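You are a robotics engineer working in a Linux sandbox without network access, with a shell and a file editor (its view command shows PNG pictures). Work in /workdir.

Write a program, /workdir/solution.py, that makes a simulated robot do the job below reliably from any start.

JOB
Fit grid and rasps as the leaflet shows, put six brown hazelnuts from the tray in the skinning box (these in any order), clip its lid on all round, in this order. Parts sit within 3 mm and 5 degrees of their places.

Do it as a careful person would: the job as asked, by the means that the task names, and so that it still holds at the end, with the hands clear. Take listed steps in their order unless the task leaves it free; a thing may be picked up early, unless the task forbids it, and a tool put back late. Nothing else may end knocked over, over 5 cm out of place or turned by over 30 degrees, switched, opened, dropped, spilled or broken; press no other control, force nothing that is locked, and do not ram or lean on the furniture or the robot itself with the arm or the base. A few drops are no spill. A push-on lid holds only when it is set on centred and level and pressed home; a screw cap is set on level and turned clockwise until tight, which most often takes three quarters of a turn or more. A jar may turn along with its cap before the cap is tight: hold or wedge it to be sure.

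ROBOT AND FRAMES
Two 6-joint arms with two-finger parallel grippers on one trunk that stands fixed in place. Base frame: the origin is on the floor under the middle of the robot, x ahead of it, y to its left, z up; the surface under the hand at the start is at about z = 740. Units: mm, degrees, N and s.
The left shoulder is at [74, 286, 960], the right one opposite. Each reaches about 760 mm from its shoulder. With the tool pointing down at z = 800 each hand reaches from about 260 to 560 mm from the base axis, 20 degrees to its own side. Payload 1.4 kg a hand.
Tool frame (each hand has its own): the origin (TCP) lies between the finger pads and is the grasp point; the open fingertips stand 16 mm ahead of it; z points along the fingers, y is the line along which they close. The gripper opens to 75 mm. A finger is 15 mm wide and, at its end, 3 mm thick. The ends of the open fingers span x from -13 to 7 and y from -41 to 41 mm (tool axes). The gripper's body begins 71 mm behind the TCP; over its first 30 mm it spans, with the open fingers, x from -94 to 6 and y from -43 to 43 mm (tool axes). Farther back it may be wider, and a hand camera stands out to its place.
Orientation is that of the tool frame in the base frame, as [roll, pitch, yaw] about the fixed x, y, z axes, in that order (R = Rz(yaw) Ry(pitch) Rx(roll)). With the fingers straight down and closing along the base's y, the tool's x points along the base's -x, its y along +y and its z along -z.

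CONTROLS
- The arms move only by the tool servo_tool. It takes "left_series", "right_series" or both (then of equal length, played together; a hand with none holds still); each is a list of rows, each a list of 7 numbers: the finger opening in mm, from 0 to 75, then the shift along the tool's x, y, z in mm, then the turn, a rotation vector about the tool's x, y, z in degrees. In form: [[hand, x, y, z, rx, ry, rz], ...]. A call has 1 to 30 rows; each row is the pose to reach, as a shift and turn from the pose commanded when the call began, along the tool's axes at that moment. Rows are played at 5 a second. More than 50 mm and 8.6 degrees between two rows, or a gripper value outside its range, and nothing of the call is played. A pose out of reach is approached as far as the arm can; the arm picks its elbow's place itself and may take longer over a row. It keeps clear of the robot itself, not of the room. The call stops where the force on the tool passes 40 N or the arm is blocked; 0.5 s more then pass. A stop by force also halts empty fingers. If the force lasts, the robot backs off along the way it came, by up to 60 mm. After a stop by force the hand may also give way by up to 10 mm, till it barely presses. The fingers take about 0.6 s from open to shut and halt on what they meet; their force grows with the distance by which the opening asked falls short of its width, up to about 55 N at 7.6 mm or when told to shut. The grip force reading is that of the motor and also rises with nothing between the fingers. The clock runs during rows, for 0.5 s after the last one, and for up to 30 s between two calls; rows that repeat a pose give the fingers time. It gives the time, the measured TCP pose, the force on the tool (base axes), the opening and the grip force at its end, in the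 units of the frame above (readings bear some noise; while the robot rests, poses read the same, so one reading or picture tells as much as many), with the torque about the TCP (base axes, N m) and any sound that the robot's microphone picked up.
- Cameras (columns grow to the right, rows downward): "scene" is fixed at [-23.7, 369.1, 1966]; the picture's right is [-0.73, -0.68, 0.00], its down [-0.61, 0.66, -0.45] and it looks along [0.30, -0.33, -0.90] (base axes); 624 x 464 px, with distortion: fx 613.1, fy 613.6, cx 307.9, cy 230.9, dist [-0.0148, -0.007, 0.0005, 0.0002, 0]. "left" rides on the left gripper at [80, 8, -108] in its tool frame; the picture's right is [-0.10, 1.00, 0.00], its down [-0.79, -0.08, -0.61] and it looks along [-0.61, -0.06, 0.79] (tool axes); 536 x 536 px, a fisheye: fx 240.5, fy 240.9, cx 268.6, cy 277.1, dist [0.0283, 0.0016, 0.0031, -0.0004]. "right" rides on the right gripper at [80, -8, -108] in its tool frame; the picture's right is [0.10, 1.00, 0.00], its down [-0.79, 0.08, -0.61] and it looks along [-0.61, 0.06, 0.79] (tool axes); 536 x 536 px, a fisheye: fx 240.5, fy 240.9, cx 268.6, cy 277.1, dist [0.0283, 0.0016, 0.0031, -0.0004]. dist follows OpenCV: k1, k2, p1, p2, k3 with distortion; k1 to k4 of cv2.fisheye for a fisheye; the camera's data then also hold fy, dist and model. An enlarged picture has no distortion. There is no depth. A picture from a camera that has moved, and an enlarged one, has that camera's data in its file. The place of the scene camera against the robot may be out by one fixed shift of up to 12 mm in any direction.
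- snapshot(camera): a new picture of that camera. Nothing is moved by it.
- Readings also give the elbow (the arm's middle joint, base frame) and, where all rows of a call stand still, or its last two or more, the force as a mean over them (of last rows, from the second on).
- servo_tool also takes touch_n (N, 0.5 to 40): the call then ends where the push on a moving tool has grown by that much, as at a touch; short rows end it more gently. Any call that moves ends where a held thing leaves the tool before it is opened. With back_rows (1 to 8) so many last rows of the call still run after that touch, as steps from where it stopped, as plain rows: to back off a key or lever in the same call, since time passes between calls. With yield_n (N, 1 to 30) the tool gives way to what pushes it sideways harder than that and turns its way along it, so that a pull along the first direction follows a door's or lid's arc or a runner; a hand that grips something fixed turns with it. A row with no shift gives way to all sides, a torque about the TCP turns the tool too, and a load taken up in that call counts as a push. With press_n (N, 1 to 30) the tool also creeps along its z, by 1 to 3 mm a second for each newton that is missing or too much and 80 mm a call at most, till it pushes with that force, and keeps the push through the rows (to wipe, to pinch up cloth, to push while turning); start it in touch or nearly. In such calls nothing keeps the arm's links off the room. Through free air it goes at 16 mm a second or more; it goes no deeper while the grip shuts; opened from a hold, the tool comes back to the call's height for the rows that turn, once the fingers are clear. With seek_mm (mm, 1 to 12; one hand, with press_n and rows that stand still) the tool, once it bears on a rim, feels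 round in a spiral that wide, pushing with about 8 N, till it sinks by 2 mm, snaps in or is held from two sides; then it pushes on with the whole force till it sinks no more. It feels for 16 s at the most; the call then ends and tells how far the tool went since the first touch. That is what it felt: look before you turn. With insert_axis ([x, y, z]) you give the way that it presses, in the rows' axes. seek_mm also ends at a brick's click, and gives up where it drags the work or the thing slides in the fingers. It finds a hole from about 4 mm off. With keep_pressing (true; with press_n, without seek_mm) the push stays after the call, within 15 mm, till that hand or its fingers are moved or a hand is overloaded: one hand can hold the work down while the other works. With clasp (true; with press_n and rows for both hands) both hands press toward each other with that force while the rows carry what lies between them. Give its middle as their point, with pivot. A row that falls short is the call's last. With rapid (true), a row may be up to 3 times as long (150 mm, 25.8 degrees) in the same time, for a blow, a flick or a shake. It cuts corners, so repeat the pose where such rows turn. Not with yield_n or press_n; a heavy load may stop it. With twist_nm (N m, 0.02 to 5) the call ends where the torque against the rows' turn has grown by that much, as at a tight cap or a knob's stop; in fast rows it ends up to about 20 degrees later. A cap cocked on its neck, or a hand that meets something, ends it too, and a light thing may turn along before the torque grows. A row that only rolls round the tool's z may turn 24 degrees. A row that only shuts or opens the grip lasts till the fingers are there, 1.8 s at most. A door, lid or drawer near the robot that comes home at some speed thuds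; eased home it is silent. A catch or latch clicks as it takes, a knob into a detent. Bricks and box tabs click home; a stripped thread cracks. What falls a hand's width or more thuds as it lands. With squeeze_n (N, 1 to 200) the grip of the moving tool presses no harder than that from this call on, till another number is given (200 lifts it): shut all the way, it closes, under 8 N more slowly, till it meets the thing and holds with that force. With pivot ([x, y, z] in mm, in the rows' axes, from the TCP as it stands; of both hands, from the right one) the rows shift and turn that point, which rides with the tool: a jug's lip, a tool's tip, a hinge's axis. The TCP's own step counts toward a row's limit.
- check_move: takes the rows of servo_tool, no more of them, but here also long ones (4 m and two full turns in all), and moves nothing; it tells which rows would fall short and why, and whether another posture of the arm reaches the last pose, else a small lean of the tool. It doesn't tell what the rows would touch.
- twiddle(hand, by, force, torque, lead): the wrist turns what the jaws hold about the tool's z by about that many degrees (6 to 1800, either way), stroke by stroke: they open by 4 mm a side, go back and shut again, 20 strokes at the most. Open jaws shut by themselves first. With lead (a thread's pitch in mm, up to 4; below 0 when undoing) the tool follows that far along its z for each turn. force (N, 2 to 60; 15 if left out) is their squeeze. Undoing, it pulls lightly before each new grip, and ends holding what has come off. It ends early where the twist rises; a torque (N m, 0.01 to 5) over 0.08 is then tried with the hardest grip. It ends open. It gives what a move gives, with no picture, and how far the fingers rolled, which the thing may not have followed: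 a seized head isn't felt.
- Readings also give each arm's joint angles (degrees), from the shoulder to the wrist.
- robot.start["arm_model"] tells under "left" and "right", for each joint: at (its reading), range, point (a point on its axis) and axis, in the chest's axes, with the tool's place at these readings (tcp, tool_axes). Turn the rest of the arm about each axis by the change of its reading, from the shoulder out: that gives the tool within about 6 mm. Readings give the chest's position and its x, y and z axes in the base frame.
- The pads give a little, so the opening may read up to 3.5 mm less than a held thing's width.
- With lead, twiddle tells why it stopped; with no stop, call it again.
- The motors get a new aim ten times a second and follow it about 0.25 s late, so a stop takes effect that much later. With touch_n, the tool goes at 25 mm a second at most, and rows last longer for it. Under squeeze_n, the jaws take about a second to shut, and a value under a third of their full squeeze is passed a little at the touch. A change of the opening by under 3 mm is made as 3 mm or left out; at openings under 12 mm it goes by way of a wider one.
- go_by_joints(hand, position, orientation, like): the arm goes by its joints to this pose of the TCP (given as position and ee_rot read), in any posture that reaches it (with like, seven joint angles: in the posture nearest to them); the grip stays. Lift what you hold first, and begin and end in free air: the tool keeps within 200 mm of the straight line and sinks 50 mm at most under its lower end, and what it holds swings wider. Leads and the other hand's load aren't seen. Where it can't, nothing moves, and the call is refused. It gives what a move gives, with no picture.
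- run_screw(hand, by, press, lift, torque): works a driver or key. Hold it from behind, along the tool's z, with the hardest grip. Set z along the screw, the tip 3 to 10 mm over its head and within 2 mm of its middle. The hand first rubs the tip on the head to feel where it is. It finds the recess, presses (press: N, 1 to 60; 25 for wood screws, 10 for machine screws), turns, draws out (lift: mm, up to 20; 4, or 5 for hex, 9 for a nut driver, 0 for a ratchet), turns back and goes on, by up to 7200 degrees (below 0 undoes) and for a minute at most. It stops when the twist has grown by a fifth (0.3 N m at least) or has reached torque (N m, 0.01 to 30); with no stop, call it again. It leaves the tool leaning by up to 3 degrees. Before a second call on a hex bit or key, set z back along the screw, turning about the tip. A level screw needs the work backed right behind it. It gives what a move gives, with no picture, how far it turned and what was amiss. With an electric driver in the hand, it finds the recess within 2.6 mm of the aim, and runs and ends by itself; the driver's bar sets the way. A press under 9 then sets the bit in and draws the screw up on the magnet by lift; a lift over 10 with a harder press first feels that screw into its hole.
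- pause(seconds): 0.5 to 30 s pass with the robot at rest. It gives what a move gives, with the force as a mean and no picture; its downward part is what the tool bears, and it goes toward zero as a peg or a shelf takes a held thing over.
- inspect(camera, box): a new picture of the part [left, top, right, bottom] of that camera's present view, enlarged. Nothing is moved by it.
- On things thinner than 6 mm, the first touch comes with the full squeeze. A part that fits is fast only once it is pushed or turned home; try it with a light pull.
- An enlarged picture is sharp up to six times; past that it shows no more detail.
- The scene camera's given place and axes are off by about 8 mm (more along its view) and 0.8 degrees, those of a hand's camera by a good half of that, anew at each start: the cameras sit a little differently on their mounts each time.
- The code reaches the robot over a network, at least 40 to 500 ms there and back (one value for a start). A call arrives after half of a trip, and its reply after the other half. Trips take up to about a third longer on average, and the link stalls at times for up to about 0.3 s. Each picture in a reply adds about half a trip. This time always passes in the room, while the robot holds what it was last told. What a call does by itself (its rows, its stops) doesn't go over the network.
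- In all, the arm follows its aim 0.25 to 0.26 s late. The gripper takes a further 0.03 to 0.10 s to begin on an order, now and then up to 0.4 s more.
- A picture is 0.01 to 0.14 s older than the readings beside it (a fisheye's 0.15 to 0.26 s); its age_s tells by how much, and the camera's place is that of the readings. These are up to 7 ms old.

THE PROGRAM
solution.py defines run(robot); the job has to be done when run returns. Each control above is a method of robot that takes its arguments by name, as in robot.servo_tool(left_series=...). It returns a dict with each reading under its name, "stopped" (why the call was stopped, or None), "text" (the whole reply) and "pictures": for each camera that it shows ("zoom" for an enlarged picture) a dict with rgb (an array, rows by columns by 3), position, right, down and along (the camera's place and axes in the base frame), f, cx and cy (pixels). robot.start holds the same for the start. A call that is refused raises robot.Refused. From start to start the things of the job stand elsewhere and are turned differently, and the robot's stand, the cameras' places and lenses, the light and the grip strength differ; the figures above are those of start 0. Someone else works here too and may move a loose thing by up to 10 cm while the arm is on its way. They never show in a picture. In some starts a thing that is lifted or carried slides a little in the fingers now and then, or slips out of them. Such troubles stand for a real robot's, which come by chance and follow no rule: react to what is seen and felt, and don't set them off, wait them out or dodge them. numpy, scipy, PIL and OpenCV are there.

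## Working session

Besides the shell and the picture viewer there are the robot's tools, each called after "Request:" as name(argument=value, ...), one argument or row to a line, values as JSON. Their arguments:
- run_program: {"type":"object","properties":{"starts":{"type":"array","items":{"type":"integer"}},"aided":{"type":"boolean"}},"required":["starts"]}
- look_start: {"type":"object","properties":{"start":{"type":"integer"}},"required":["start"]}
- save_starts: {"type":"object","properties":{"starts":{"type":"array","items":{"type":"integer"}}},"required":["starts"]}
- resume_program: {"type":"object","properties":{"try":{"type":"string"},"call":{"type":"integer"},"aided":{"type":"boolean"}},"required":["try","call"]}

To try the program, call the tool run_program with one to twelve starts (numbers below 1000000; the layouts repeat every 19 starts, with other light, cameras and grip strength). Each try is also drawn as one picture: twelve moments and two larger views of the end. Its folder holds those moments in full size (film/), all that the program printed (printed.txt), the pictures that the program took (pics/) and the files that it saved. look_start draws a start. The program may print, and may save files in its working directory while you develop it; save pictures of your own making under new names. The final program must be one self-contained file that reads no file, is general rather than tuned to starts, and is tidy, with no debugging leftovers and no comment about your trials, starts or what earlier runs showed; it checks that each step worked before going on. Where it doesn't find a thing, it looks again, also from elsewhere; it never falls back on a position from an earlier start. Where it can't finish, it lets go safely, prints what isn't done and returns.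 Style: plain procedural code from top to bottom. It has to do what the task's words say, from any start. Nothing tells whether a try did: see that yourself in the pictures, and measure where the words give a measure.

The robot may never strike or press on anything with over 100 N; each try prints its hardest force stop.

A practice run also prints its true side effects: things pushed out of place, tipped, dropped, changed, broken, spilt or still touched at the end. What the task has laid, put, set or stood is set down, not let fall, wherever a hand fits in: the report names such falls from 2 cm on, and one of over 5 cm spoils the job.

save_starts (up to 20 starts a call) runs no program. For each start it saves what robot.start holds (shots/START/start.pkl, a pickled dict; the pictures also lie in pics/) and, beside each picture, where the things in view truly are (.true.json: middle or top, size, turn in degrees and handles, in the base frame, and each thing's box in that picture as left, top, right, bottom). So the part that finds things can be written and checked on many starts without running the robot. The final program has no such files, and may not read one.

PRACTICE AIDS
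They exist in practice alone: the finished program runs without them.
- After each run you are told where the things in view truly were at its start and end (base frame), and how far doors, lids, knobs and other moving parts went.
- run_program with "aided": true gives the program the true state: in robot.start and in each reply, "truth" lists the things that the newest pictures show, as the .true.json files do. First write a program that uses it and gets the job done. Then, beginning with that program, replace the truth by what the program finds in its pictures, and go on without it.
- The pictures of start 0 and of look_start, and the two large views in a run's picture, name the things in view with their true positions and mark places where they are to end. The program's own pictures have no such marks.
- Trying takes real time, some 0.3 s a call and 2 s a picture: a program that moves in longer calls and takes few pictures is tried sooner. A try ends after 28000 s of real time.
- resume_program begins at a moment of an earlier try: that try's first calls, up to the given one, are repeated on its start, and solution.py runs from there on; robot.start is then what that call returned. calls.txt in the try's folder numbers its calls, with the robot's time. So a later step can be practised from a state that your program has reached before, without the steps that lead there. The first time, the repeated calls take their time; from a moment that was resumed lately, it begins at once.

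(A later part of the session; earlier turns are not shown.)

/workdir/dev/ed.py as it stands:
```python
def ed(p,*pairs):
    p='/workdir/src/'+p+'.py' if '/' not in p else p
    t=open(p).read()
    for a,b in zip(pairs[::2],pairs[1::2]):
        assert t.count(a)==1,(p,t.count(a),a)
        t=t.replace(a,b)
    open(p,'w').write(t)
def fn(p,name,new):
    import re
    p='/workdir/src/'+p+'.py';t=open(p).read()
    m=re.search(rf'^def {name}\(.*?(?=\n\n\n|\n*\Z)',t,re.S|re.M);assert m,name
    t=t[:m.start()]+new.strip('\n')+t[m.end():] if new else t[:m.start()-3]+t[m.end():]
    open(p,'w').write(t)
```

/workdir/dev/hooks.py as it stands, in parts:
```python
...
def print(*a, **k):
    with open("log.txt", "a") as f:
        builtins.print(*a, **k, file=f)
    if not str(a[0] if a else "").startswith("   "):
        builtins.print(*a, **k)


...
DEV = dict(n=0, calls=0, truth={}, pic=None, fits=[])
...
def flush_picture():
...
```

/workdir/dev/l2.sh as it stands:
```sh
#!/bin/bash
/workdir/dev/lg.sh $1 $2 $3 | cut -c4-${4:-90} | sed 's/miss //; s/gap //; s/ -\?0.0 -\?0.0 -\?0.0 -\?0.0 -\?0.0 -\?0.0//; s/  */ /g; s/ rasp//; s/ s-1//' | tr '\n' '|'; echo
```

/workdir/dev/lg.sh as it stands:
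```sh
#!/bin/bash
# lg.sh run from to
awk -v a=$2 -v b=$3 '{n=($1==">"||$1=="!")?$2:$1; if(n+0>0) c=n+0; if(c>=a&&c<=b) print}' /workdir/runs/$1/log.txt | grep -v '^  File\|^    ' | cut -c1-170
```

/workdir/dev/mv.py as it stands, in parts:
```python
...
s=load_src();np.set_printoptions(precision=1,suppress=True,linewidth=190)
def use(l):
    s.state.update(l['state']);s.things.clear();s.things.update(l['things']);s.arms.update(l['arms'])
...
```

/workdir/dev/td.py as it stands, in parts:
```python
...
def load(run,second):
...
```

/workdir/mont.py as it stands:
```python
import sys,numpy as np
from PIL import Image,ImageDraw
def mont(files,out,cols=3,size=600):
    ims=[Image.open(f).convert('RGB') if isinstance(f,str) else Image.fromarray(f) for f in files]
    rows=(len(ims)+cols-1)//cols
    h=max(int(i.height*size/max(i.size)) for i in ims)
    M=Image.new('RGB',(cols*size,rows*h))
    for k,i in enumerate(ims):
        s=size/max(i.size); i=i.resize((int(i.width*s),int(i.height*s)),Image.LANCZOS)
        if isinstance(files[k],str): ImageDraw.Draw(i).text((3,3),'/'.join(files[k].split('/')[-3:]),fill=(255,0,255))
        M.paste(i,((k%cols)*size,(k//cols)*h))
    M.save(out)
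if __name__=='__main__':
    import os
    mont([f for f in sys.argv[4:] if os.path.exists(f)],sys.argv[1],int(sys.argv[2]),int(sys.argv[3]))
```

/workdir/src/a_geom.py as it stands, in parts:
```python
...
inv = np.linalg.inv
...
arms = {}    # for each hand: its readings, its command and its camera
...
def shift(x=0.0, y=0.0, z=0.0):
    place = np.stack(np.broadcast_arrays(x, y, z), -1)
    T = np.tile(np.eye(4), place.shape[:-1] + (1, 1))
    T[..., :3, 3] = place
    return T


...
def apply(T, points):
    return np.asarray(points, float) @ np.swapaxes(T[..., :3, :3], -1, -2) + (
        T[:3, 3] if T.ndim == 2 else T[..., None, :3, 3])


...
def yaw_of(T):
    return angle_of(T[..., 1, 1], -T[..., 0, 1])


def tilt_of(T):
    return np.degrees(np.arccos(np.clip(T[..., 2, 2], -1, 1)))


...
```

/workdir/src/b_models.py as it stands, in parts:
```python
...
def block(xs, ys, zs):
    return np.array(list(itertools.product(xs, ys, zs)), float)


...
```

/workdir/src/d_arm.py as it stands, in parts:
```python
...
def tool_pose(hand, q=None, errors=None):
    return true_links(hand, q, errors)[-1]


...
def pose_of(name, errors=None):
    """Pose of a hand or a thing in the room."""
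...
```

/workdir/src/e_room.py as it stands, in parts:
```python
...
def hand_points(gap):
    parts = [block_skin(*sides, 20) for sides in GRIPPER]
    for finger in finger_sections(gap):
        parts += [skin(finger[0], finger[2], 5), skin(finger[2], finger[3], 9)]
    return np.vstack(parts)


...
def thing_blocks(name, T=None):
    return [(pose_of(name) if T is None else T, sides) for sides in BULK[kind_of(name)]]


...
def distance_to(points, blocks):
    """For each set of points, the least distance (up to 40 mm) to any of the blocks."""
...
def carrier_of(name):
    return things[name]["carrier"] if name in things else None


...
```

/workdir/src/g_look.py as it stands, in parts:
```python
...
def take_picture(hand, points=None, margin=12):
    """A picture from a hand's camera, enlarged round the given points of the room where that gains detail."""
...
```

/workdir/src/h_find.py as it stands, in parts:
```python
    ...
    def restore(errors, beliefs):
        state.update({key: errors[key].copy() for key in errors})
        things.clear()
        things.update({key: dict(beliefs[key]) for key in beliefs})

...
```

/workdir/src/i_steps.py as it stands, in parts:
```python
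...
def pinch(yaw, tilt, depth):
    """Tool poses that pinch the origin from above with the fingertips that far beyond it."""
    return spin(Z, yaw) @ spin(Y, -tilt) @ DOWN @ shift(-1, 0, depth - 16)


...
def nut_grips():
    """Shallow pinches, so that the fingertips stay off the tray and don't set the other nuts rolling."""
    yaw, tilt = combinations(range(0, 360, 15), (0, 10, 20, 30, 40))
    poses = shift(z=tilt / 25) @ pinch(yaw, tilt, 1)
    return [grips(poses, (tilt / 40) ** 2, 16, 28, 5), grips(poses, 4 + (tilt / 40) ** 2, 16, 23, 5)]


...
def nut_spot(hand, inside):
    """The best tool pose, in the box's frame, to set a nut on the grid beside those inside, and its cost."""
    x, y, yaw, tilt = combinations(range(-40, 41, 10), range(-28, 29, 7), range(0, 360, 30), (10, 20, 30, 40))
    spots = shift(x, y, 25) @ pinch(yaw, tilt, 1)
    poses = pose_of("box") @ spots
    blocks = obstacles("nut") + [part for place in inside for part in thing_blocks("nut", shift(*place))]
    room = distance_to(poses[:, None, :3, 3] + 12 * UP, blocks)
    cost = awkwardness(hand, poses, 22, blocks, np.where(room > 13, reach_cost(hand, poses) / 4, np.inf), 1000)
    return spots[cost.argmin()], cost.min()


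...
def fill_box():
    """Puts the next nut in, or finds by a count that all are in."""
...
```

```bash
cd /workdir/dev; cat mv.py util.py; cat > /tmp/q.py <<'E'
from mv import *
run='028_start51'
M=pickle.load(open(f'../runs/{run}/moves.pkl','rb'))
for n in (197,214,231,249,266,282):
    l=pickle.load(open(f'../runs/{run}/log{n:03d}.pkl','rb'));use(l)
    for m in M:
        if n<m['call']<=n+5:
            T=tool_pose('right',m['q']);
            pts=apply(inv(pose_of('tray'))@T,hand_points(m['gap']))
            print(m['call'],T[:3,3].round(1),'tilt',(180-tilt_of(T)).round(),'gap',m['gap'],'low',pts[:,2].min().round(1),'in tray',apply(inv(pose_of('tray')),T[:3,3]).round(),'d',distance_to(pts,thing_blocks('tray',np.eye(4))).round(1),m['F'],m['q'].round())
    print('nut',pose_of('nut')[:3,3].round(1),'tray',pose_of('tray')[:3,3].round(1),[ (t['centre']) for t in l['truth'] if t['name']=='tray'])
E
cp /tmp/q.py q.py; python3 q.py
```

```text
from util import *
import os
s=load_src();np.set_printoptions(precision=1,suppress=True,linewidth=190)
def use(l):
    s.state.update(l['state']);s.things.clear();s.things.update(l['things']);s.arms.update(l['arms'])
if __name__=='__main__':
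  run,a,b,name=sys.argv[1],int(sys.argv[2]),int(sys.argv[3]),sys.argv[4]
  M=pickle.load(open(f'../runs/{run}/moves.pkl','rb'))
  idx=sorted(int(os.path.basename(f)[3:-4]) for f in glob.glob(f'../runs/{run}/log*.pkl'))
  for m in M:
    if a<=m['call']<=b:
        i=min([i for i in idx if i>m['call']] or idx[-1:])
        l=pickle.load(open(f'../runs/{run}/log{i:03d}.pkl','rb'))
        if l['things'][name]['carrier'] not in s.SIDE: l=pickle.load(open(f'../runs/{run}/log{max(j for j in idx if j<m["call"]):03d}.pkl','rb'))
        use(l);h=m['h'];s.arms[h]['q']=m['q']
        R=s.inv(s.pose_of('box'))@s.pose_of(name)
        if R[0,0]<0:R=s.spin(2,180)@R
        tr=[t['centre'] for t in l['truth'] if t['name'] in('skinning box',name)] if i==m['call']+1 else ''
        print(m['call'],len(m['path']),s.step_of(R),'lag',(s.tool_pose(h)-s.tool_pose(h,m['path'][-1]))[:3,3],'dq',m['q']-m['path'][-1],tr)
import pickle,glob,sys,numpy as np,cv2
sys.path.insert(0,'/workdir')
from mont import mont
def logs(run): return [dict(pickle.load(open(f,'rb')),i=int(f[-7:-4]),run=run) for f in sorted(glob.glob(f'/workdir/runs/{run}/log*.pkl'))]
def lab(im,s):
    im=np.ascontiguousarray(im).copy();cv2.putText(im,str(s),(4,18),0,0.6,(255,0,255),2);return im
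def ruler(o,x0,y0,k,step=5):
    o=np.ascontiguousarray(o)
    for x in range(int(np.ceil(x0)),int(x0+o.shape[1]/k)):
        u=int(round((x-x0)*k));cv2.line(o,(u,0),(u,12 if x%step==0 else 5),(255,0,0),1)
        if x%step==0 and (k>8 or x%10==0): cv2.putText(o,str(x),(u-10,26),0,0.4,(255,0,0),1)
    for y in range(int(np.ceil(y0)),int(y0+o.shape[0]/k)):
        u=int(round((y-y0)*k));cv2.line(o,(0,u),(12 if y%step==0 else 5,u),(255,0,0),1)
        if y%step==0 and (k>8 or y%10==0): cv2.putText(o,str(y),(14,u+4),0,0.4,(255,0,0),1)
    for x in range(int(np.ceil(x0/step))*step,int(x0+o.shape[1]/k),step):
        for y in range(int(np.ceil(y0/step))*step,int(y0+o.shape[0]/k),step):
            cv2.circle(o,(int(round((x-x0)*k)),int(round((y-y0)*k))),1,(255,0,0),-1)
    return o
def rect(p,O,ex,ey,x0,y0,w,h,k,T=None):
    from base import proj
    xs,ys=np.meshgrid(x0+np.arange(int(w*k))/k,y0+np.arange(int(h*k))/k)
    X=np.array(O)+xs.reshape(-1,1)*ex+ys.reshape(-1,1)*ey
    uv=proj(p,X,T).astype(np.float32).reshape(*xs.shape,2)
    return ruler(cv2.remap(p['rgb'],uv[...,0],uv[...,1],cv2.INTER_CUBIC),x0,y0,k)
def tru(L,name):
    out=[]
    for l in L:
        for t in l['truth']:
            if t['name']==name and not any(np.linalg.norm(np.subtract(t['centre'],o['centre']))<5 for o in out): out.append(t)
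    return out
def load_src(names=None):
    import types
    m=types.ModuleType('sol')
    for f in sorted(glob.glob('/workdir/src/*.py')):
        exec(compile(open(f).read(),f,'exec'),m.__dict__)
    return m
def draw_fit(s,p,fits,k=1.5):
    im=cv2.resize(p['rgb'],None,fx=k,fy=k,interpolation=cv2.INTER_CUBIC)
    for f in fits:
        if 'edges' not in f: continue
        e=f['edges']
        for u,a,ok,o in zip(e['pixel'],e['along'],f['found'],e['outline']):
            A=((u-.6*a+.5)*k-.5)*16;B=((u+.6*a+.5)*k-.5)*16
            cv2.line(im,tuple(A.astype(int)),tuple(B.astype(int)),((0,160,0) if o else (0,0,255)) if ok else (255,0,0),1,cv2.LINE_AA,4)
    return imTraceback (most recent call last):
  File "/workdir/dev/q.py", line 8, in <module>
    T=tool_pose('right',m['q']);
      ^^^^^^^^^
NameError: name 'tool_pose' is not defined
```

```bash
cd /workdir/dev; sed -i '1a globals().update({k:v for k,v in s.__dict__.items() if k[0]!="_"})' q.py; sed -i "s/^run='028/run='028/" q.py; python3 q.py
```

```text
198 [ 247.4 -259.9  764.7] tilt 0.0 gap 27.9 low 8.7 in tray [40. 30. 25.] d 18.3 [-0.4  0.7  4.7] [ 24.  14. 149.  15.   0.  49.]
199 [ 248.6 -260.1  764.8] tilt 0.0 gap 14.8 low 8.7 in tray [39. 31. 25.] d 23.1 [-0.1  0.6  3.1] [ 24.  14. 149.  14.   0.  49.]
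200 [ 249.1 -260.8  796.9] tilt 0.0 gap 14.8 low 40.8 in tray [38. 31. 57.] d 25.0 [-0.2 -0.4 -1.6] [ 24.   6. 146.  25.  -0.  50.]
201 [407.7  17.9 851.8] tilt 10.0 gap 14.8 low 94.9 in tray [-148. -230.  112.] d 40.0 [-3.1 -2.9 -0.4] [45. 49. 64. 61. 10. 70.]
nut [ 246.8 -261.   749. ] tray [ 284.  -225.8  740. ] [[291.0, -223.0, 748.0]]
215 [ 266.  -234.4  765. ] tilt 0.0 gap 27.9 low 9.0 in tray [18.  7. 25.] d 21.8 [-0.7  0.4  2.2] [  9.  18. 143.  16.  -0. -56.]
216 [ 265.7 -234.3  765. ] tilt 0.0 gap 16.3 low 9.0 in tray [19.  7. 25.] d 24.5 [ 1.1 -0.6  2.9] [  9.  18. 143.  17.   0. -56.]
217 [ 266.4 -234.5  797. ] tilt 0.0 gap 16.3 low 41.0 in tray [18.  7. 57.] d 38.3 [ 0.3 -0.1 -1.1] [  9.  11. 141.  26.   0. -56.]
219 [408.3  20.1 851.3] tilt 10.0 gap 16.3 low 94.4 in tray [-149. -232.  111.] d 40.0 [-2.3 -3.  -0.6] [45. 49. 62. 62. 10. 70.]
nut [ 264.4 -232.8  749. ] tray [ 283.5 -225.8  740. ] [[290.0, -223.0, 748.0]]
232 [ 325.8 -195.2  764.1] tilt 0.0 gap 28.3 low 8.1 in tray [-46. -26.  24.] d 11.8 [-1.5 -0.1  2.2] [ 22.  31. 120.  26.  -0.  -9.]
233 [ 325.6 -196.2  764.2] tilt 0.0 gap 14.7 low 8.1 in tray [-45. -25.  24.] d 12.2 [-0.8 -0.4  1.1] [ 22.  31. 120.  26.  -0.  -8.]
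234 [ 326.2 -197.   796.2] tilt 0.0 gap 14.7 low 40.1 in tray [-46. -25.  56.] d 27.5 [ 0.3 -0.1 -1.4] [ 21.  26. 119.  32.  -0.  -8.]
235 [409.2  20.5 851.9] tilt 10.0 gap 14.7 low 95.0 in tray [-150. -233.  112.] d 40.0 [-3.3 -2.4 -0.3] [45. 49. 62. 62. 10. 70.]
nut [ 324.3 -195.   749. ] tray [ 283.  -225.9  740. ] [[290.0, -223.0, 748.0]]
250 [ 247.1 -201.5  764.7] tilt 0.0 gap 27.6 low 8.8 in tray [ 33. -28.  25.] d 12.9 [-0.8  0.   7. ] [ 39.  17. 144.  16.   0.  49.]
251 [ 248.4 -202.1  765.1] tilt 0.0 gap 27.6 low 9.1 in tray [ 32. -27.  25.] d 13.2 [-0.5  0.5  7.8] [ 39.  17. 144.  17.   0.  49.]
252 [ 250.  -201.1  764.7] tilt 0.0 gap 14.5 low 8.8 in tray [ 30. -28.  25.] d 13.0 [-0.8  0.3  2.5] [ 39.  17. 143.  16.  -0.  49.]
253 [ 250.7 -201.5  796.5] tilt 0.0 gap 14.5 low 40.5 in tray [ 29. -27.  57.] d 30.0 [-0.3  0.7 -0.7] [ 38.  10. 141.  25.  -0.  49.]
254 [407.5  20.5 852.7] tilt 10.0 gap 14.5 low 95.7 in tray [-150. -232.  112.] d 40.0 [-2.7 -2.8 -1.4] [45. 49. 63. 61. 10. 70.]
nut [ 248.2 -203.2  748.9] tray [ 282.7 -225.6  740. ] [[289.0, -221.0, 748.0]]
267 [ 285.6 -252.8  764.9] tilt 0.0 gap 27.6 low 8.9 in tray [-1. 28. 25.] d 11.9 [0.6 0.2 2.3] [  9.  22. 136.  19.  -0. -26.]
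268 [ 285.1 -253.3  764.9] tilt 0.0 gap 15.4 low 8.9 in tray [ 0. 28. 25.] d 15.4 [-0.2  0.7  3.4] [  9.  22. 136.  19.  -1. -26.]
269 [ 285.4 -253.6  797.2] tilt 0.0 gap 15.4 low 41.2 in tray [-0. 28. 57.] d 25.4 [-0.2  0.1 -1.1] [  8.  16. 134.  27.  -0. -25.]
270 [407.   21.  852.8] tilt 10.0 gap 15.4 low 95.8 in tray [-151. -232.  113.] d 40.0 [-0.4 -0.7  0.3] [45. 49. 63. 61. 10. 70.]
nut [ 283.2 -252.3  749. ] tray [ 282.1 -225.3  740. ] [[288.0, -221.0, 748.0]]
283 [ 301.9 -258.8  765.6] tilt 10.0 gap 28.3 low 8.9 in tray [-16.  36.  26.] d 6.0 [-1.7  0.7  3.2] [  9.  17. 142.  10.  -7. -40.]
284 [ 301.9 -258.8  765.6] tilt 10.0 gap 28.3 low 8.9 in tray [-16.  36.  26.] d 6.0 [-1.1  0.5  4.1] [  9.  17. 142.  10.  -7. -40.]
285 [ 302.  -258.7  765.6] tilt 10.0 gap 28.3 low 8.9 in tray [-16.  36.  26.] d 6.1 [ 1.7 -0.2  4. ] [  9.  17. 142.  10.  -7. -41.]
286 [ 301.7 -258.9  765.7] tilt 10.0 gap 14.8 low 8.9 in tray [-16.  36.  26.] d 9.9 [0.8 0.3 3.2] [  9.  17. 142.  10.  -6. -40.]
287 [ 301.3 -259.2  797. ] tilt 10.0 gap 14.8 low 40.3 in tray [-16.  36.  57.] d 24.3 [ 0.1  0.  -0.7] [  8.  11. 140.  19.  -6. -40.]
nut [ 300.8 -258.3  749. ] tray [ 281.9 -224.7  740. ] [[288.0, -220.0, 748.0]]
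```

```bash
cd /workdir; rm -f v/*; ls runs/028_start51 | grep -v 'log\|ck_' | tr '\n' ' ' | cut -c1-1500; python3 mont.py v/a.png 3 420 runs/028_start51/o{227,231,244,249,262,266}.jpg
```

```text
calls.txt film film.png moves.pkl o001.jpg o002.jpg o009.jpg o011.jpg o013.jpg o016.jpg o018.jpg o020.jpg o024.jpg o026.jpg o028.jpg o030.jpg o031.jpg o035.jpg o037.jpg o039.jpg o041.jpg o042.jpg o046.jpg o048.jpg o050.jpg o053.jpg o055.jpg o057.jpg o059.jpg o061.jpg o064.jpg o067.jpg o071.jpg o073.jpg o077.jpg o079.jpg o080.jpg o082.jpg o083.jpg o085.jpg o086.jpg o088.jpg o089.jpg o091.jpg o092.jpg o094.jpg o095.jpg o102.jpg o105.jpg o107.jpg o111.jpg o113.jpg o114.jpg o117.jpg o118.jpg o120.jpg o121.jpg o123.jpg o124.jpg o126.jpg o127.jpg o129.jpg o130.jpg o139.jpg o143.jpg o145.jpg o152.jpg o154.jpg o156.jpg o162.jpg o165.jpg o166.jpg o168.jpg o169.jpg o171.jpg o172.jpg o174.jpg o175.jpg o177.jpg o178.jpg o180.jpg o181.jpg o189.jpg o192.jpg o195.jpg o197.jpg o202.jpg o210.jpg o212.jpg o214.jpg o220.jpg o227.jpg o229.jpg o231.jpg o236.jpg o244.jpg o247.jpg o249.jpg o255.jpg o262.jpg o264.jpg o266.jpg o271.jpg o278.jpg o280.jpg o282.jpg o290.jpg o297.jpg o300.jpg o304.jpg o306.jpg o310.jpg o312.jpg o313.jpg o315.jpg o316.jpg o318.jpg o319.jpg o321.jpg o322.jpg o331.jpg o332.jpg o334.jpg o335.jpg o337.jpg o338.jpg o340.jpg o341.jpg o349.jpg o354.jpg o359.jpg o363.jpg o368.jpg o372.jpg o377.jpg o381.jpg o386.jpg o388.jpg o390.jpg o397.jpg pics printed.txt s405_end.jpg solution.py 
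```

View /workdir/v/a.png

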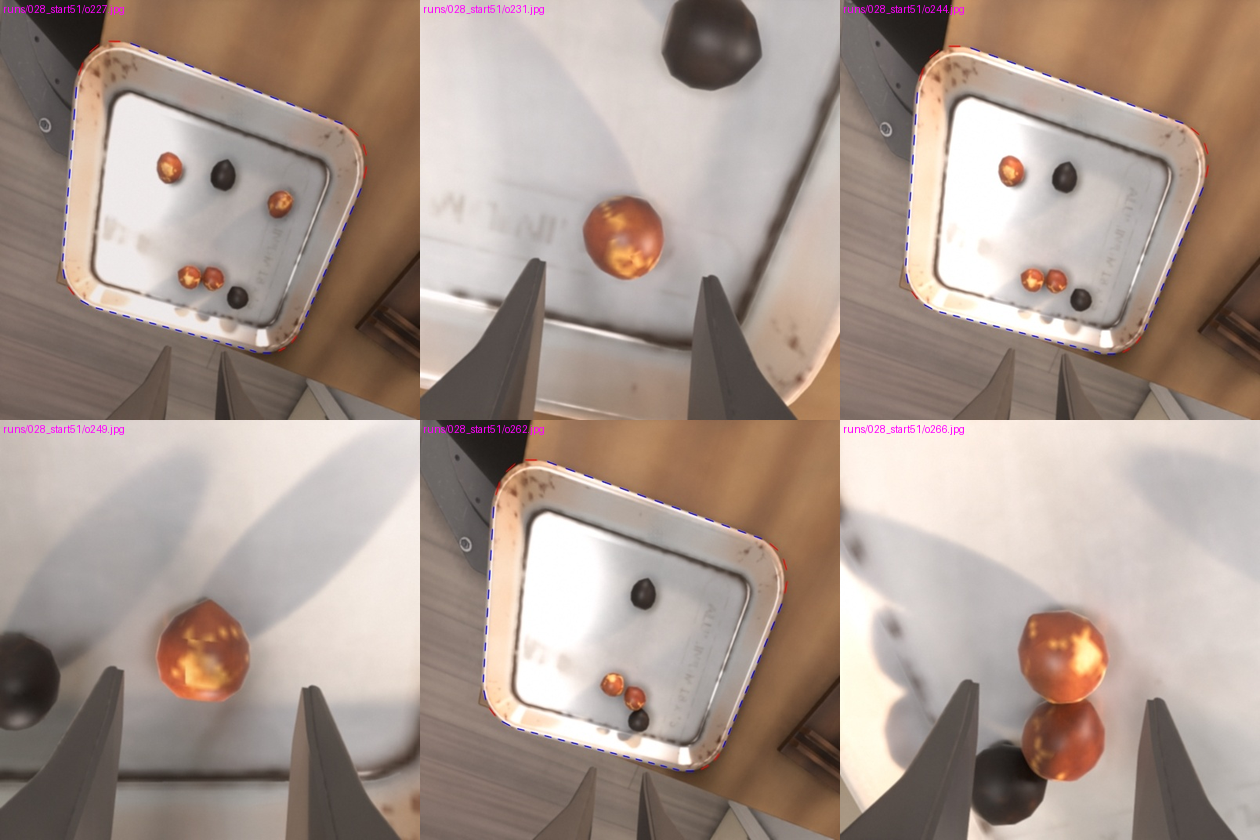

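```bash
cd /workdir/dev; cat > tdp.py <<'E'
from mv import *
globals().update({k:v for k,v in s.__dict__.items() if k[0]!="_"})
for run in sys.argv[1:]:
    print(run,end=': ')
    for f in sorted(glob.glob(f'../runs/{run}/log*.pkl')):
        l=pickle.load(open(f,'rb'));use(l)
        if carrier_of('nut'):
            h=carrier_of('nut')
            tn=[t['centre'] for t in l['truth'] if 'nut' in t['name'] and t['centre'][2]>800]
            tb=[t for t in l['truth'] if t['name']=='skinning box']
            if tn and tb:
                d=np.array(tn[0])-pose_of('nut')[:3,3]-np.r_[np.array(tb[0]['centre'][:2])-pose_of('box')[:2,3],0]
                print(l['calls'],h[0],(tool_pose(h)[:3,:3].T@d).round(1),end='; ')
    print()
E
python3 tdp.py 028_start{51,49,50,54,55,60,79} 027_start{38,44,47,48,53,56}
```

```text
028_start51: 202 r [ 3.3 -1.4 -1.6]; 220 r [ 2.2 -0.8 -2.2]; 236 r [ 1.1 -1.1 -1.3]; 255 r [ 3.8 -1.2 -1.7]; 271 r [ 3.4 -2.2 -2.7]; 290 r [ 4.7  0.6 -3.2]; 
028_start49: 244 r [ 2.8 -2.5 -1.7]; 261 r [ 1.8 -0.5 -2.1]; 279 r [ 1.3 -1.9 -0.6]; 296 r [ 1.1 -0.8  0.6]; 312 r [-0.9  1.5 -0.8]; 360 r [ 0.8 -0.3 -2.5]; 
028_start50: 211 r [ 1.6 -3.  -0.9]; 228 r [ 2.9 -2.   0.3]; 244 r [ 2.9 -0.6  0.9]; 261 r [ 1.1 -2.1  0.9]; 279 r [ 1.4  1.  -0. ]; 296 r [-0.6 -0.8  1. ]; 
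028_start54: 269 r [ 1.3 -2.3 -0.8]; 285 r [-0.7 -0.1  0.1]; 301 r [ 1.9 -0.  -0.1]; 317 r [ 1.2 -0.2 -0.5]; 333 r [1.8 1.4 0.5]; 349 r [ 1.4  0.9 -0.4]; 
028_start55: 204 r [ 2.8 -2.2 -1.2]; 222 r [ 2.3 -0.2 -2.3]; 238 r [ 2.3 -0.8 -0.8]; 255 r [ 0.8 -1.6 -0.8]; 271 r [-0.6  1.7 -0.5]; 287 r [ 1.6 -0.7 -0.4]; 
028_start60: 452 r [ 1.   0.7 -0.6]; 469 r [ 1.   0.2 -1. ]; 485 r [ 0.2 -0.2 -0.3]; 501 r [ 0.7  1.2 -0.4]; 517 r [-0.6  2.2 -0.7]; 533 r [ 0.7 -1.2  0. ]; 
028_start79: 326 r [-0.6 -1.6 -0.7]; 342 r [ 2.  -2.  -0.2]; 358 r [ 1.2 -0.  -0.5]; 374 r [-1.5  1.2  1.1]; 390 r [-0.6  1.2  1.1]; 406 r [0.8 1.8 1.6]; 
027_start38: 178 r [ 3.5 -0.7 -0.3]; 197 r [ 2.7  0.2 -1.3]; 213 r [ 0.7 -1.4 -1.2]; 230 r [ 2.4  1.3 -1.9]; 246 r [ 1.3  1.2 -0.2]; 262 r [ 1.2 -0.6 -1. ]; 
027_start44: 166 r [ 2.3 -1.4  0.5]; 183 r [ 1.  -0.6  0.1]; 200 r [1.9 0.2 0.8]; 216 r [1.  0.2 0.6]; 232 r [2.5 0.9 0.6]; 248 r [-0.2 -0.8  0.8]; 
027_start47: 176 r [ 1.7 -1.2 -0.6]; 193 r [ 1.8  0.2 -0.1]; 209 r [1.6 0.3 0.1]; 225 r [2.2 2.  0.2]; 243 r [ 0.6  0.  -0.4]; 259 r [-0.7  0.2 -1.1]; 
027_start48: 191 r [ 2.3 -2.4  1.2]; 208 r [ 0.7 -3.4  0.1]; 225 r [ 1.1 -1.  -0.4]; 242 r [ 0.9 -1.3  0.7]; 258 r [ 0.5 -2.5  0.5]; 275 r [ 1.1 -0.5 -0.1]; 
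027_start53: 189 r [ 1.9 -3.6 -2. ]; 205 r [ 1.8 -0.4 -0.9]; 222 r [ 2.9 -1.3 -0.6]; 239 r [ 3.  -0.  -1.2]; 255 r [ 1.3  1.7 -0.6]; 272 r [ 2.3 -1.2 -1.5]; 
027_start56: 196 r [ 1.5 -1.3 -0.8]; 212 r [ 1.5 -1.3 -1.3]; 228 r [ 1.9 -0.5 -1.2]; 245 r [ 2.6 -2.  -0.7]; 263 r [ 2.8 -0.6 -0.6]; 280 r [ 0.3 -0.1  0.1]; 
```

```bash
cd /workdir/dev; cat > q.py <<'E'
from mv import *
globals().update({k:v for k,v in s.__dict__.items() if k[0]!="_"})
run='028_start51'
M=pickle.load(open(f'../runs/{run}/moves.pkl','rb'))
for n,c in ((197,199),(214,216),(231,233),(249,252),(266,268),(282,286)):
    l=pickle.load(open(f'../runs/{run}/log{n:03d}.pkl','rb'));use(l)
    m=[m for m in M if m['call']==c][0]
    print(n,tool_pose('right',m['q'])[:2,1].round(2))
ims=[]
for n in (192,210,227,244,262,278,297):
    l=pickle.load(open(f'../runs/{run}/log{n:03d}.pkl','rb'));use(l)
    print(n,pose_of('tray')[:3,3].round(1),yaw_of(pose_of('tray')).round(1),[(t['centre'],t['yaw']) for t in l['truth'] if t['name']=='tray'],[tuple(int(c) for c in t['centre'][:2]) for t in l['truth'] if 'nut' in t['name'] and t['centre'][2]<755])
E
python3 q.py; sed -n 194,202p ../runs/028_start51/calls.txt | cut -c1-300; cat ../runs/028_start51/printed.txt | head
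```

```text
197 [-1.   0.3]
214 [0.7 0.7]
231 [-0.3  1. ]
249 [-1.  0.]
266 [0.3 1. ]
282 [0.5 0.9]
192 [ 283.7 -226.6  740. ] -173.6 [([291.0, -223.0, 748.0], -173.0)] [(333, -191), (251, -200), (273, -228), (255, -257), (312, -224), (293, -257), (335, -251), (291, -190)]
210 [ 283.9 -225.8  740. ] -174.1 [([290.0, -223.0, 748.0], -174.0)] [(257, -201), (272, -228), (332, -191), (308, -252), (292, -257), (330, -257), (290, -190)]
227 [ 283.5 -225.8  740. ] -174.3 [([290.0, -223.0, 748.0], -174.0)] [(332, -191), (308, -252), (292, -257), (257, -201), (330, -257), (290, -190)]
244 [ 283.  -225.9  740. ] -174.4 [([289.0, -221.0, 748.0], -173.0)] [(256, -200), (307, -250), (291, -256), (330, -255), (289, -189)]
262 [ 282.7 -225.6  740. ] -174.1 [([288.0, -221.0, 748.0], -173.0)] [(306, -250), (289, -248), (316, -263), (288, -189)]
278 [ 282.1 -225.3  740. ] -173.9 [([288.0, -220.0, 748.0], -173.0)] [(305, -252), (325, -260), (288, -188)]
297 [ 281.9 -224.7  740. ] -173.7 [([288.0, -219.0, 748.0], -173.0)] [(326, -261), (289, -188)]
194 341.2 s servo_tool
195 341.3 s inspect
196 342.9 s servo_tool
197 343.0 s inspect
198 344.6 s servo_tool
199 346.7 s servo_tool
200 348.9 s servo_tool
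201 353.3 s servo_tool
202 353.3 s inspect
```

```bash
cd /workdir; cat build.py; cat dev/x7.py | head -50; ls runs/028_start51/ck*
```

```text
import sys,glob,base64,zlib
# usage: build.py [dev script|-] [checkpoint]
out=''.join(open(f).read() for f in sorted(glob.glob('/workdir/src/*.py')))
if len(sys.argv)>1:
    out+=open('/workdir/dev/hooks.py').read()
    if len(sys.argv)>2:
        out+='\nimport base64,zlib\nCK=pickle.loads(zlib.decompress(base64.b64decode(%r)))\n'%base64.b64encode(zlib.compress(open(sys.argv[2],'rb').read()))
    if sys.argv[1]!='-': out+=''.join(open('/workdir/dev/'+f+'.py').read() for f in sys.argv[1].split('+'))
open('/workdir/solution.py','w').write(out);compile(out,'solution.py','exec')


def seen(h):
    state["robot"].snapshot(camera=h)
    return [(t["name"][:3], np.array(t["centre"]), t["yaw"], t["tilt"]) for t in DEV["last"] if "nut" in t["name"] or t["name"] == "tray"]


def run(robot):
    import resource
    begin(robot)
    for hand in SIDE:
        find_camera(hand)
    survey(); calibrate()
    print("rss", resource.getrusage(0).ru_maxrss // 1000)
    out = []
    for rnd in range(8):
        try:
            brown, burnt = nuts_waiting()
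            for k in range(len(brown)):
                v = "ABCDEF"[(k + rnd) % 6]
                believe("nut", shift(*brown[k]), FREE)
                state["nuts"] = (brown + burnt)[:k] + (brown + burnt)[k + 1:]
                c = best_grip("nut", lambda h, f: 20.0 * (h == "left"))
                if not c or c[0] == "left": continue
                h, family, grip = c
                arms[h]["opening"] = 28
                travel(h, pose_of("nut") @ grip @ shift(z=-30))
                if not find_again(h, "nut"): continue
                a = [(t["name"][:3], np.array(t["centre"]), t["yaw"], t["tilt"]) for t in DEV["last"] if "nut" in t["name"] or t["name"] == "tray"]
                T = pose_of("nut") @ grip
                up, sq = dict(A=(2, 3), B=(3.5, 3), C=(5, 3), D=(2, 15), E=(3.5, 15), F=(3.5, 6))[v]
                T = shift(z=up) @ T
                settle(h, T)
                z0 = (tool_pose(h) - T)[:3, 3]
                t0 = DEV["t"]
                set_fingers(h, 0, squeeze_n=sq)
                g, t1 = arms[h]["gap"], DEV["t"]
                slide(h, shift(z=10) @ T, 4)
                set_fingers(h, 0, squeeze_n=15)
                slide(h, shift(z=35) @ T, 8)
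                b = seen(h)
                out.append(dict(v=v, a=a, b=b, g=g, g2=arms[h]["gap"], dt=t1 - t0, T=T, z0=z0, tool=tool_pose(h), nut=pose_of("nut")[:3, 3], rnd=rnd))
                pickle.dump(out, open("picks.pkl", "wb"))
                up = max([y[1][2] for y in b]) - 749
                slide(h, shift(z=-min(up, 36) + 0.5) @ tool_pose(h) if up > 10 else shift(z=30) @ T, 8)
                set_fingers(h, 26)
                slide(h, shift(z=35) @ T)
        except RuntimeError as e:
            print("   ", e)
        things.pop("nut", None)
runs/028_start51/ck_020.pkl
runs/028_start51/ck_067.pkl
runs/028_start51/ck_102.pkl
runs/028_start51/ck_139.pkl
runs/028_start51/ck_189.pkl
runs/028_start51/ck_207.pkl
runs/028_start51/ck_225.pkl
runs/028_start51/ck_241.pkl
runs/028_start51/ck_260.pkl
runs/028_start51/ck_276.pkl
runs/028_start51/ck_295.pkl
runs/028_start51/ck_300.pkl
runs/028_start51/ck_349.pkl
runs/028_start51/ck_386.pkl
runs/028_start51/ck_397.pkl
```

```bash
cd /workdir; cat > dev/x8.py <<'E'


_play3 = play


def play(h, path, *a, **k):
    r = _play3(h, path, *a, **k)
    if "nut" in things and tool_pose(h)[2, 3] < 830:
        p = take_picture(h, apply(tool_pose(h), block((-40, 40), (-50, 50), (0, 30))))
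        print("   now", DEV["calls"], tool_pose(h)[:3, 3].round(1), arms[h]["gap"], arms[h]["force"], *[f'{t["name"][:2]}{[int(c) for c in t["centre"]]}{t["yaw"]:.0f}/{t["tilt"]}' for t in DEV["last"] if "nut" in t["name"] or t["name"] == "tray"])
    return r


def run(robot):
    restore(robot, CK)
    fill_box()
    fill_box()
    fill_box()
    flush_picture()
E
python3 build.py x8 runs/028_start51/ck_189.pkl
```

```text
(no output)
```

Request:
resume_program(
  try="028_start51",
  call=189,
  aided=true,
)

```text
start 51: the program ran to its end; ended at 446 s after 72 calls; force stops 0; side effects: none; picture: runs/029_start51/film.png
truly, at the start (base frame, mm): skinning box middle [447.0, 30.0, 775.0], turned -89.0 degrees; grid middle [297.0, 22.0, 764.0], turned 78.0 degrees; rasp plate middle [484.0, -167.0, 776.0], turned -100.0 degrees; rasp plate middle [473.0, -226.0, 776.0], turned -100.0 degrees; brown hazelnut middle [333.0, -191.0, 749.0], turned 40.0 degrees; skinning box inside top [447.0, 30.0, 755.0], turned -89.0 degrees; brown hazelnut middle [251.0, -200.0, 749.0], turned -68.0 degrees; brown hazelnut middle [273.0, -228.0, 749.0], turned 43.0 degrees; brown hazelnut middle [255.0, -257.0, 749.0], turned 67.0 degrees; brown hazelnut middle [312.0, -224.0, 749.0], turned -147.0 degrees; brown hazelnut middle [293.0, -257.0, 749.0], turned 176.0 degrees; skinning box lid middle [419.0, 275.0, 757.0], turned 53.0 degrees; burnt hazelnut middle [335.0, -251.0, 749.0], turned 160.0 degrees; tray middle [291.0, -223.0, 748.0], turned -173.0 degrees; burnt hazelnut middle [291.0, -190.0, 749.0], turned 95.0 degrees; skinning box left clip middle [357.0, 192.0, 746.0], turned to 0.0 degrees (shut 0.0, open 90.0)
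truly, at the end (base frame, mm): skinning box middle [428.0, -1.0, 775.0], turned -62.0 degrees; grid middle [428.0, -1.0, 768.0], turned 119.0 degrees; rasp plate middle [456.0, -53.0, 772.0], turned -62.0 degrees; rasp plate middle [399.0, 51.0, 772.0], turned 118.0 degrees; brown hazelnut middle [416.0, 21.0, 762.0], turned -63.0 degrees; skinning box inside top [428.0, -1.0, 755.0], turned -62.0 degrees; brown hazelnut middle [438.0, 10.0, 762.0], turned -62.0 degrees; brown hazelnut middle [446.0, -28.0, 762.0], turned -18.0 degrees; brown hazelnut middle [255.0, -256.0, 749.0], turned 68.0 degrees; brown hazelnut middle [333.0, -190.0, 749.0], turned 40.0 degrees; skinning box lid middle [419.0, 275.0, 757.0], turned 53.0 degrees; brown hazelnut middle [273.0, -228.0, 749.0], turned 44.0 degrees; plate rack middle [478.0, -199.0, 759.0], turned -100.0 degrees; leaflet middle [667.0, -58.0, 873.0], turned -86.0 degrees; burnt hazelnut middle [290.0, -190.0, 749.0], turned 95.0 degrees; skinning box left clip middle [357.0, 192.0, 746.0], turned to 0.0 degrees (shut 0.0, open 90.0)
truly, parts that move: skinning box left clip turns from 0 (shut) to 90 (open) degrees: 0 at the start, 0 to 0 on the way, 0 at the end; skinning box back clip turns from 0 (shut) to 90 (open) degrees: 0 at the start, 0 to 0 on the way, 0 at the end; skinning box front clip turns from 0 (shut) to 90 (open) degrees: 0 at the start, 0 to 0 on the way, 0 at the end; skinning box right clip turns from 0 (shut) to 90 (open) degrees: 0 at the start, 0 to 0 on the way, 0 at the end
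```

```bash
cd /workdir; grep ' now' runs/029_start51/log.txt | sed 's/, 749\]/]/g; s/, /,/g' | cut -c7-230
```

```text
 197 [ 287.8 -261.4  815.1] 28.1 [ 0.1 -0.4 -0.3] br[333,-191]40/26 br[251,-200]-68/26 br[273,-228]43/26 br[255,-257]67/26 br[312,-224]-147/26 br[293,-257]176/26 bu[335,-251]160/26 tr[291,-223,748]-173/0 bu[291,-190]95/26
 200 [ 289.1 -261.6  788. ] 28.1 [ 0.5 -0.1  0.5] br[333,-191]40/26 br[251,-200]-68/26 br[273,-228]43/26 br[255,-257]67/26 br[312,-224]-147/26 br[293,-257]176/26 bu[335,-251]160/26 tr[291,-223,748]-173/0 bu[291,-190]95/26
 203 [ 288.5 -261.3  764.9] 28.1 [-0.5 -0.6  1.4] br[333,-191]40/26 br[251,-200]-68/26 br[273,-228]43/26 br[255,-257]67/26 br[312,-224]-147/26 br[293,-257]176/26 tr[291,-223,748]-173/0 bu[335,-251]160/26 bu[291,-190]95/26
 205 [ 288.9 -261.3  764.9] 14.8 [ 0.7 -0.6  2.3] br[333,-191]40/26 br[251,-200]-68/26 br[273,-228]43/26 br[255,-257]67/26 br[312,-224]-147/26 br[293,-257]176/26 tr[291,-223,748]-173/0 bu[335,-250]160/26 bu[291,-190]95/26
 207 [ 289.2 -261.4  797.1] 14.8 [ 0.2 -0.5 -1.1] br[294,-257,781]176/26 br[251,-200]-68/26 br[273,-228]43/26 br[255,-257]67/26 br[312,-224]-147/26 br[333,-191]40/26 bu[335,-250]160/26 tr[291,-223,748]-173/0 bu[291,-190]95/2
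 212 [406.8  21.  779.9] 14.8 [0.8 0.2 0.9] br[416,23,765]-67/31 br[251,-200]-68/26 br[273,-228]43/26 br[255,-257]67/26 br[312,-224]-147/26 br[333,-191]40/26 bu[291,-190]95/26
 220 [ 308.  -229.   813.2] 27.9 [ 1.  -1.5  0.3] br[416,21,762]-63/37 br[251,-200]-68/26 br[273,-228]43/26 br[255,-257]67/26 br[312,-224]-147/26 br[333,-191]40/26 bu[335,-250]160/26 tr[291,-223,748]-173/0 bu[291,-190]95/26
 223 [ 306.3 -229.9  786.9] 27.9 [-0.1 -0.3  1.3] br[416,21,762]-63/37 br[251,-200]-68/26 br[273,-228]43/26 br[255,-257]67/26 br[312,-224]-147/26 br[333,-191]40/26 tr[291,-223,748]-173/0 bu[335,-250]160/26 bu[291,-190]95/26
 226 [ 308.2 -230.3  765.1] 27.9 [-0.9  0.8  1.1] br[416,21,762]-63/37 br[251,-200]-68/26 br[273,-228]43/26 br[255,-257]67/26 br[312,-224]-147/26 br[333,-191]40/26 tr[291,-223,748]-173/0 bu[335,-250]160/26 bu[291,-190]95/26
 228 [ 307.7 -230.1  765.1] 16.3 [ 0.2 -0.7  2. ] br[416,21,762]-63/37 br[251,-200]-68/26 br[273,-228]43/26 br[256,-256]67/26 br[313,-224]-148/26 br[333,-191]40/26 tr[291,-223,748]-173/0 bu[335,-250]160/26 bu[291,-190]95/26
 230 [ 308.  -230.3  797.6] 16.3 [ 0.3 -0.1 -1.1] br[416,21,762]-63/37 br[314,-224,781]-148/26 br[273,-228]43/26 br[256,-256]67/26 br[333,-191]40/26 br[251,-200]-68/26 tr[291,-223,748]-173/0 bu[335,-250]160/26 bu[291,-190]95
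 236 [437.5   6.4 778.9] 16.3 [-0.9 -0.1  0.8] br[416,21,762]-63/37 br[447,13,764]-70/13 br[273,-228]43/26 br[256,-256]67/26 br[333,-191]40/26 br[251,-200]-68/26
 243 [ 243.3 -201.1  814.5] 28.3 [-0.4 -0.1 -0.5] br[416,21,762]-63/37 br[439,9,762]-66/68 br[273,-228]43/26 br[256,-256]67/26 br[333,-191]40/26 br[251,-200]-68/26 bu[291,-190]95/26 tr[291,-223,748]-173/0 bu[335,-250]160/26
 246 [ 243.2 -200.9  787.6] 28.3 [-0.8 -0.1  1.3] br[416,21,762]-63/37 br[439,9,762]-66/68 br[273,-228]43/26 br[256,-256]67/26 br[333,-191]40/26 br[251,-200]-68/26 bu[291,-190]95/26 tr[291,-223,748]-173/0 bu[335,-250]160/26
 249 [ 244.  -201.1  764.9] 28.3 [-1.6 -0.6  5.1] br[416,21,762]-63/37 br[439,9,762]-66/68 br[273,-228]43/26 br[256,-256]67/26 br[333,-191]40/26 br[251,-200]-68/26 bu[291,-190]95/26 tr[291,-223,748]-173/0 bu[335,-250]160/26
 251 [ 245.2 -201.6  764.8] 15.4 [-0.7 -1.2  5.1] br[416,21,762]-63/37 br[439,9,762]-66/68 br[273,-228]44/26 br[255,-256]68/26 br[333,-190]40/26 br[252,-201]-69/26 bu[290,-190]95/26 tr[291,-222,748]-173/0 bu[334,-250]160/26
 253 [ 246.3 -201.3  797.3] 15.4 [-0.5  0.3 -0.8] br[416,21,762]-63/37 br[439,9,762]-66/68 br[253,-201,781]-69/26 br[255,-256]68/26 br[333,-190]40/26 br[273,-228]44/26 bu[290,-190]95/26 tr[291,-222,748]-173/0 bu[334,-250]160
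 258 [436.2 -32.  780.1] 15.4 [ 0.4 -0.6  1. ] br[416,21,762]-63/37 br[439,9,762]-66/68 br[446,-29,765]-10/15 br[255,-256]68/26 br[333,-190]40/26 br[273,-228]44/26 bu[290,-190]95/26
```

```bash
cd /workdir/dev; python3 - <<'E'
from ed import *
ed('i_steps','poses = shift(z=tilt / 25) @ pinch(yaw, tilt, 1)','poses = shift(z=tilt / 25) @ pinch(yaw, tilt, -0.5)','spots = shift(x, y, 25) @ pinch(yaw, tilt, 1)','spots = shift(x, y, 25) @ pinch(yaw, tilt, -0.5)')
E
./l2.sh 028_start79 411 424 70;./l2.sh 028_start54 354 375 70; cd ..; rm -f v/*; python3 mont.py v/a.png 4 330 runs/028_start79/o{416,418,420,422}.jpg $(ls runs/028_start54/o3{59,6[0-9],7[0-3]}.jpg 2>/dev/null| tail -4)
```

```text
> 411 r -0.1 0.1 -0.5 20.3|>> 411 fill_box|413 r tray: ok 0.77/25 s0 -0.2 0.2 0.1 0.0 0.0 -0.0|415 r box: ok 0.84/128 s5 0.2 0.1 -0.1 0.2 -0.2 0.2|415 r grid: ok 1.00/71 s0 -0.3 -0.2 -0.4 0.2 0.3 -1.2|415 r first: ok 1.00/38 s1 -0.7 0.6 -0.1 0.5 0.3 -0.3|415 r second: ok 0.93/41 s4 -1.9 1.9 0.1 0.7 2.3 -0.4|418 r box: ok 0.85/163 s8 0.3 1.9 0.6 0.1 0.2 0.1|420 r box: ok 0.83/158 s4 -0.9 -0.5 0.4 -0.0 0.0 -0.1|422 r box: ok 0.86/157 s3 0.0 -1.1 -0.2 -0.0 -0.1 0.1|>> 422 stray_nuts|!! 446 RuntimeError('no camera can get near enough') ['stray_nuts',|!! 446 RuntimeError('no camera can get near enough') ['fill_box', '|back: no camera can get near enough|
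> 354 r -1.0 -1.3 -1.6 20.3|>> 354 fill_box|356 r tray: ok 0.87/36 s2 0.2 -0.9 -0.4 -0.1 0.0 0.0|360 l box: ok 0.97/194 s4 -0.2 -0.1 0.3 0.1 0.1 -0.0|360 l grid: ok 0.87/80 s1 -0.2 0.1 1.8 -0.2 0.1 -0.1|360 l first: ok 1.00/24 s0 -0.6 -0.6 0.2 -0.1 -0.3 -0.2|360 l second: ok 1.00/30 s1 -0.0 0.7 -0.5 0.2 -0.4 -0.1|365 r box: ok 0.92/210 s3 0.5 -0.5 0.1 -0.1 -0.1 0.3|369 l box: ok 0.92/209 s1 -0.3 0.7 -0.2 0.1 0.0 -0.2|373 r box: ok 0.88/171 s1 -0.1 -0.5 -0.0 -0.1 0.1 -0.1|>> 373 stray_nuts|>> 398 fit_lid|>> 398 slide_box|
```

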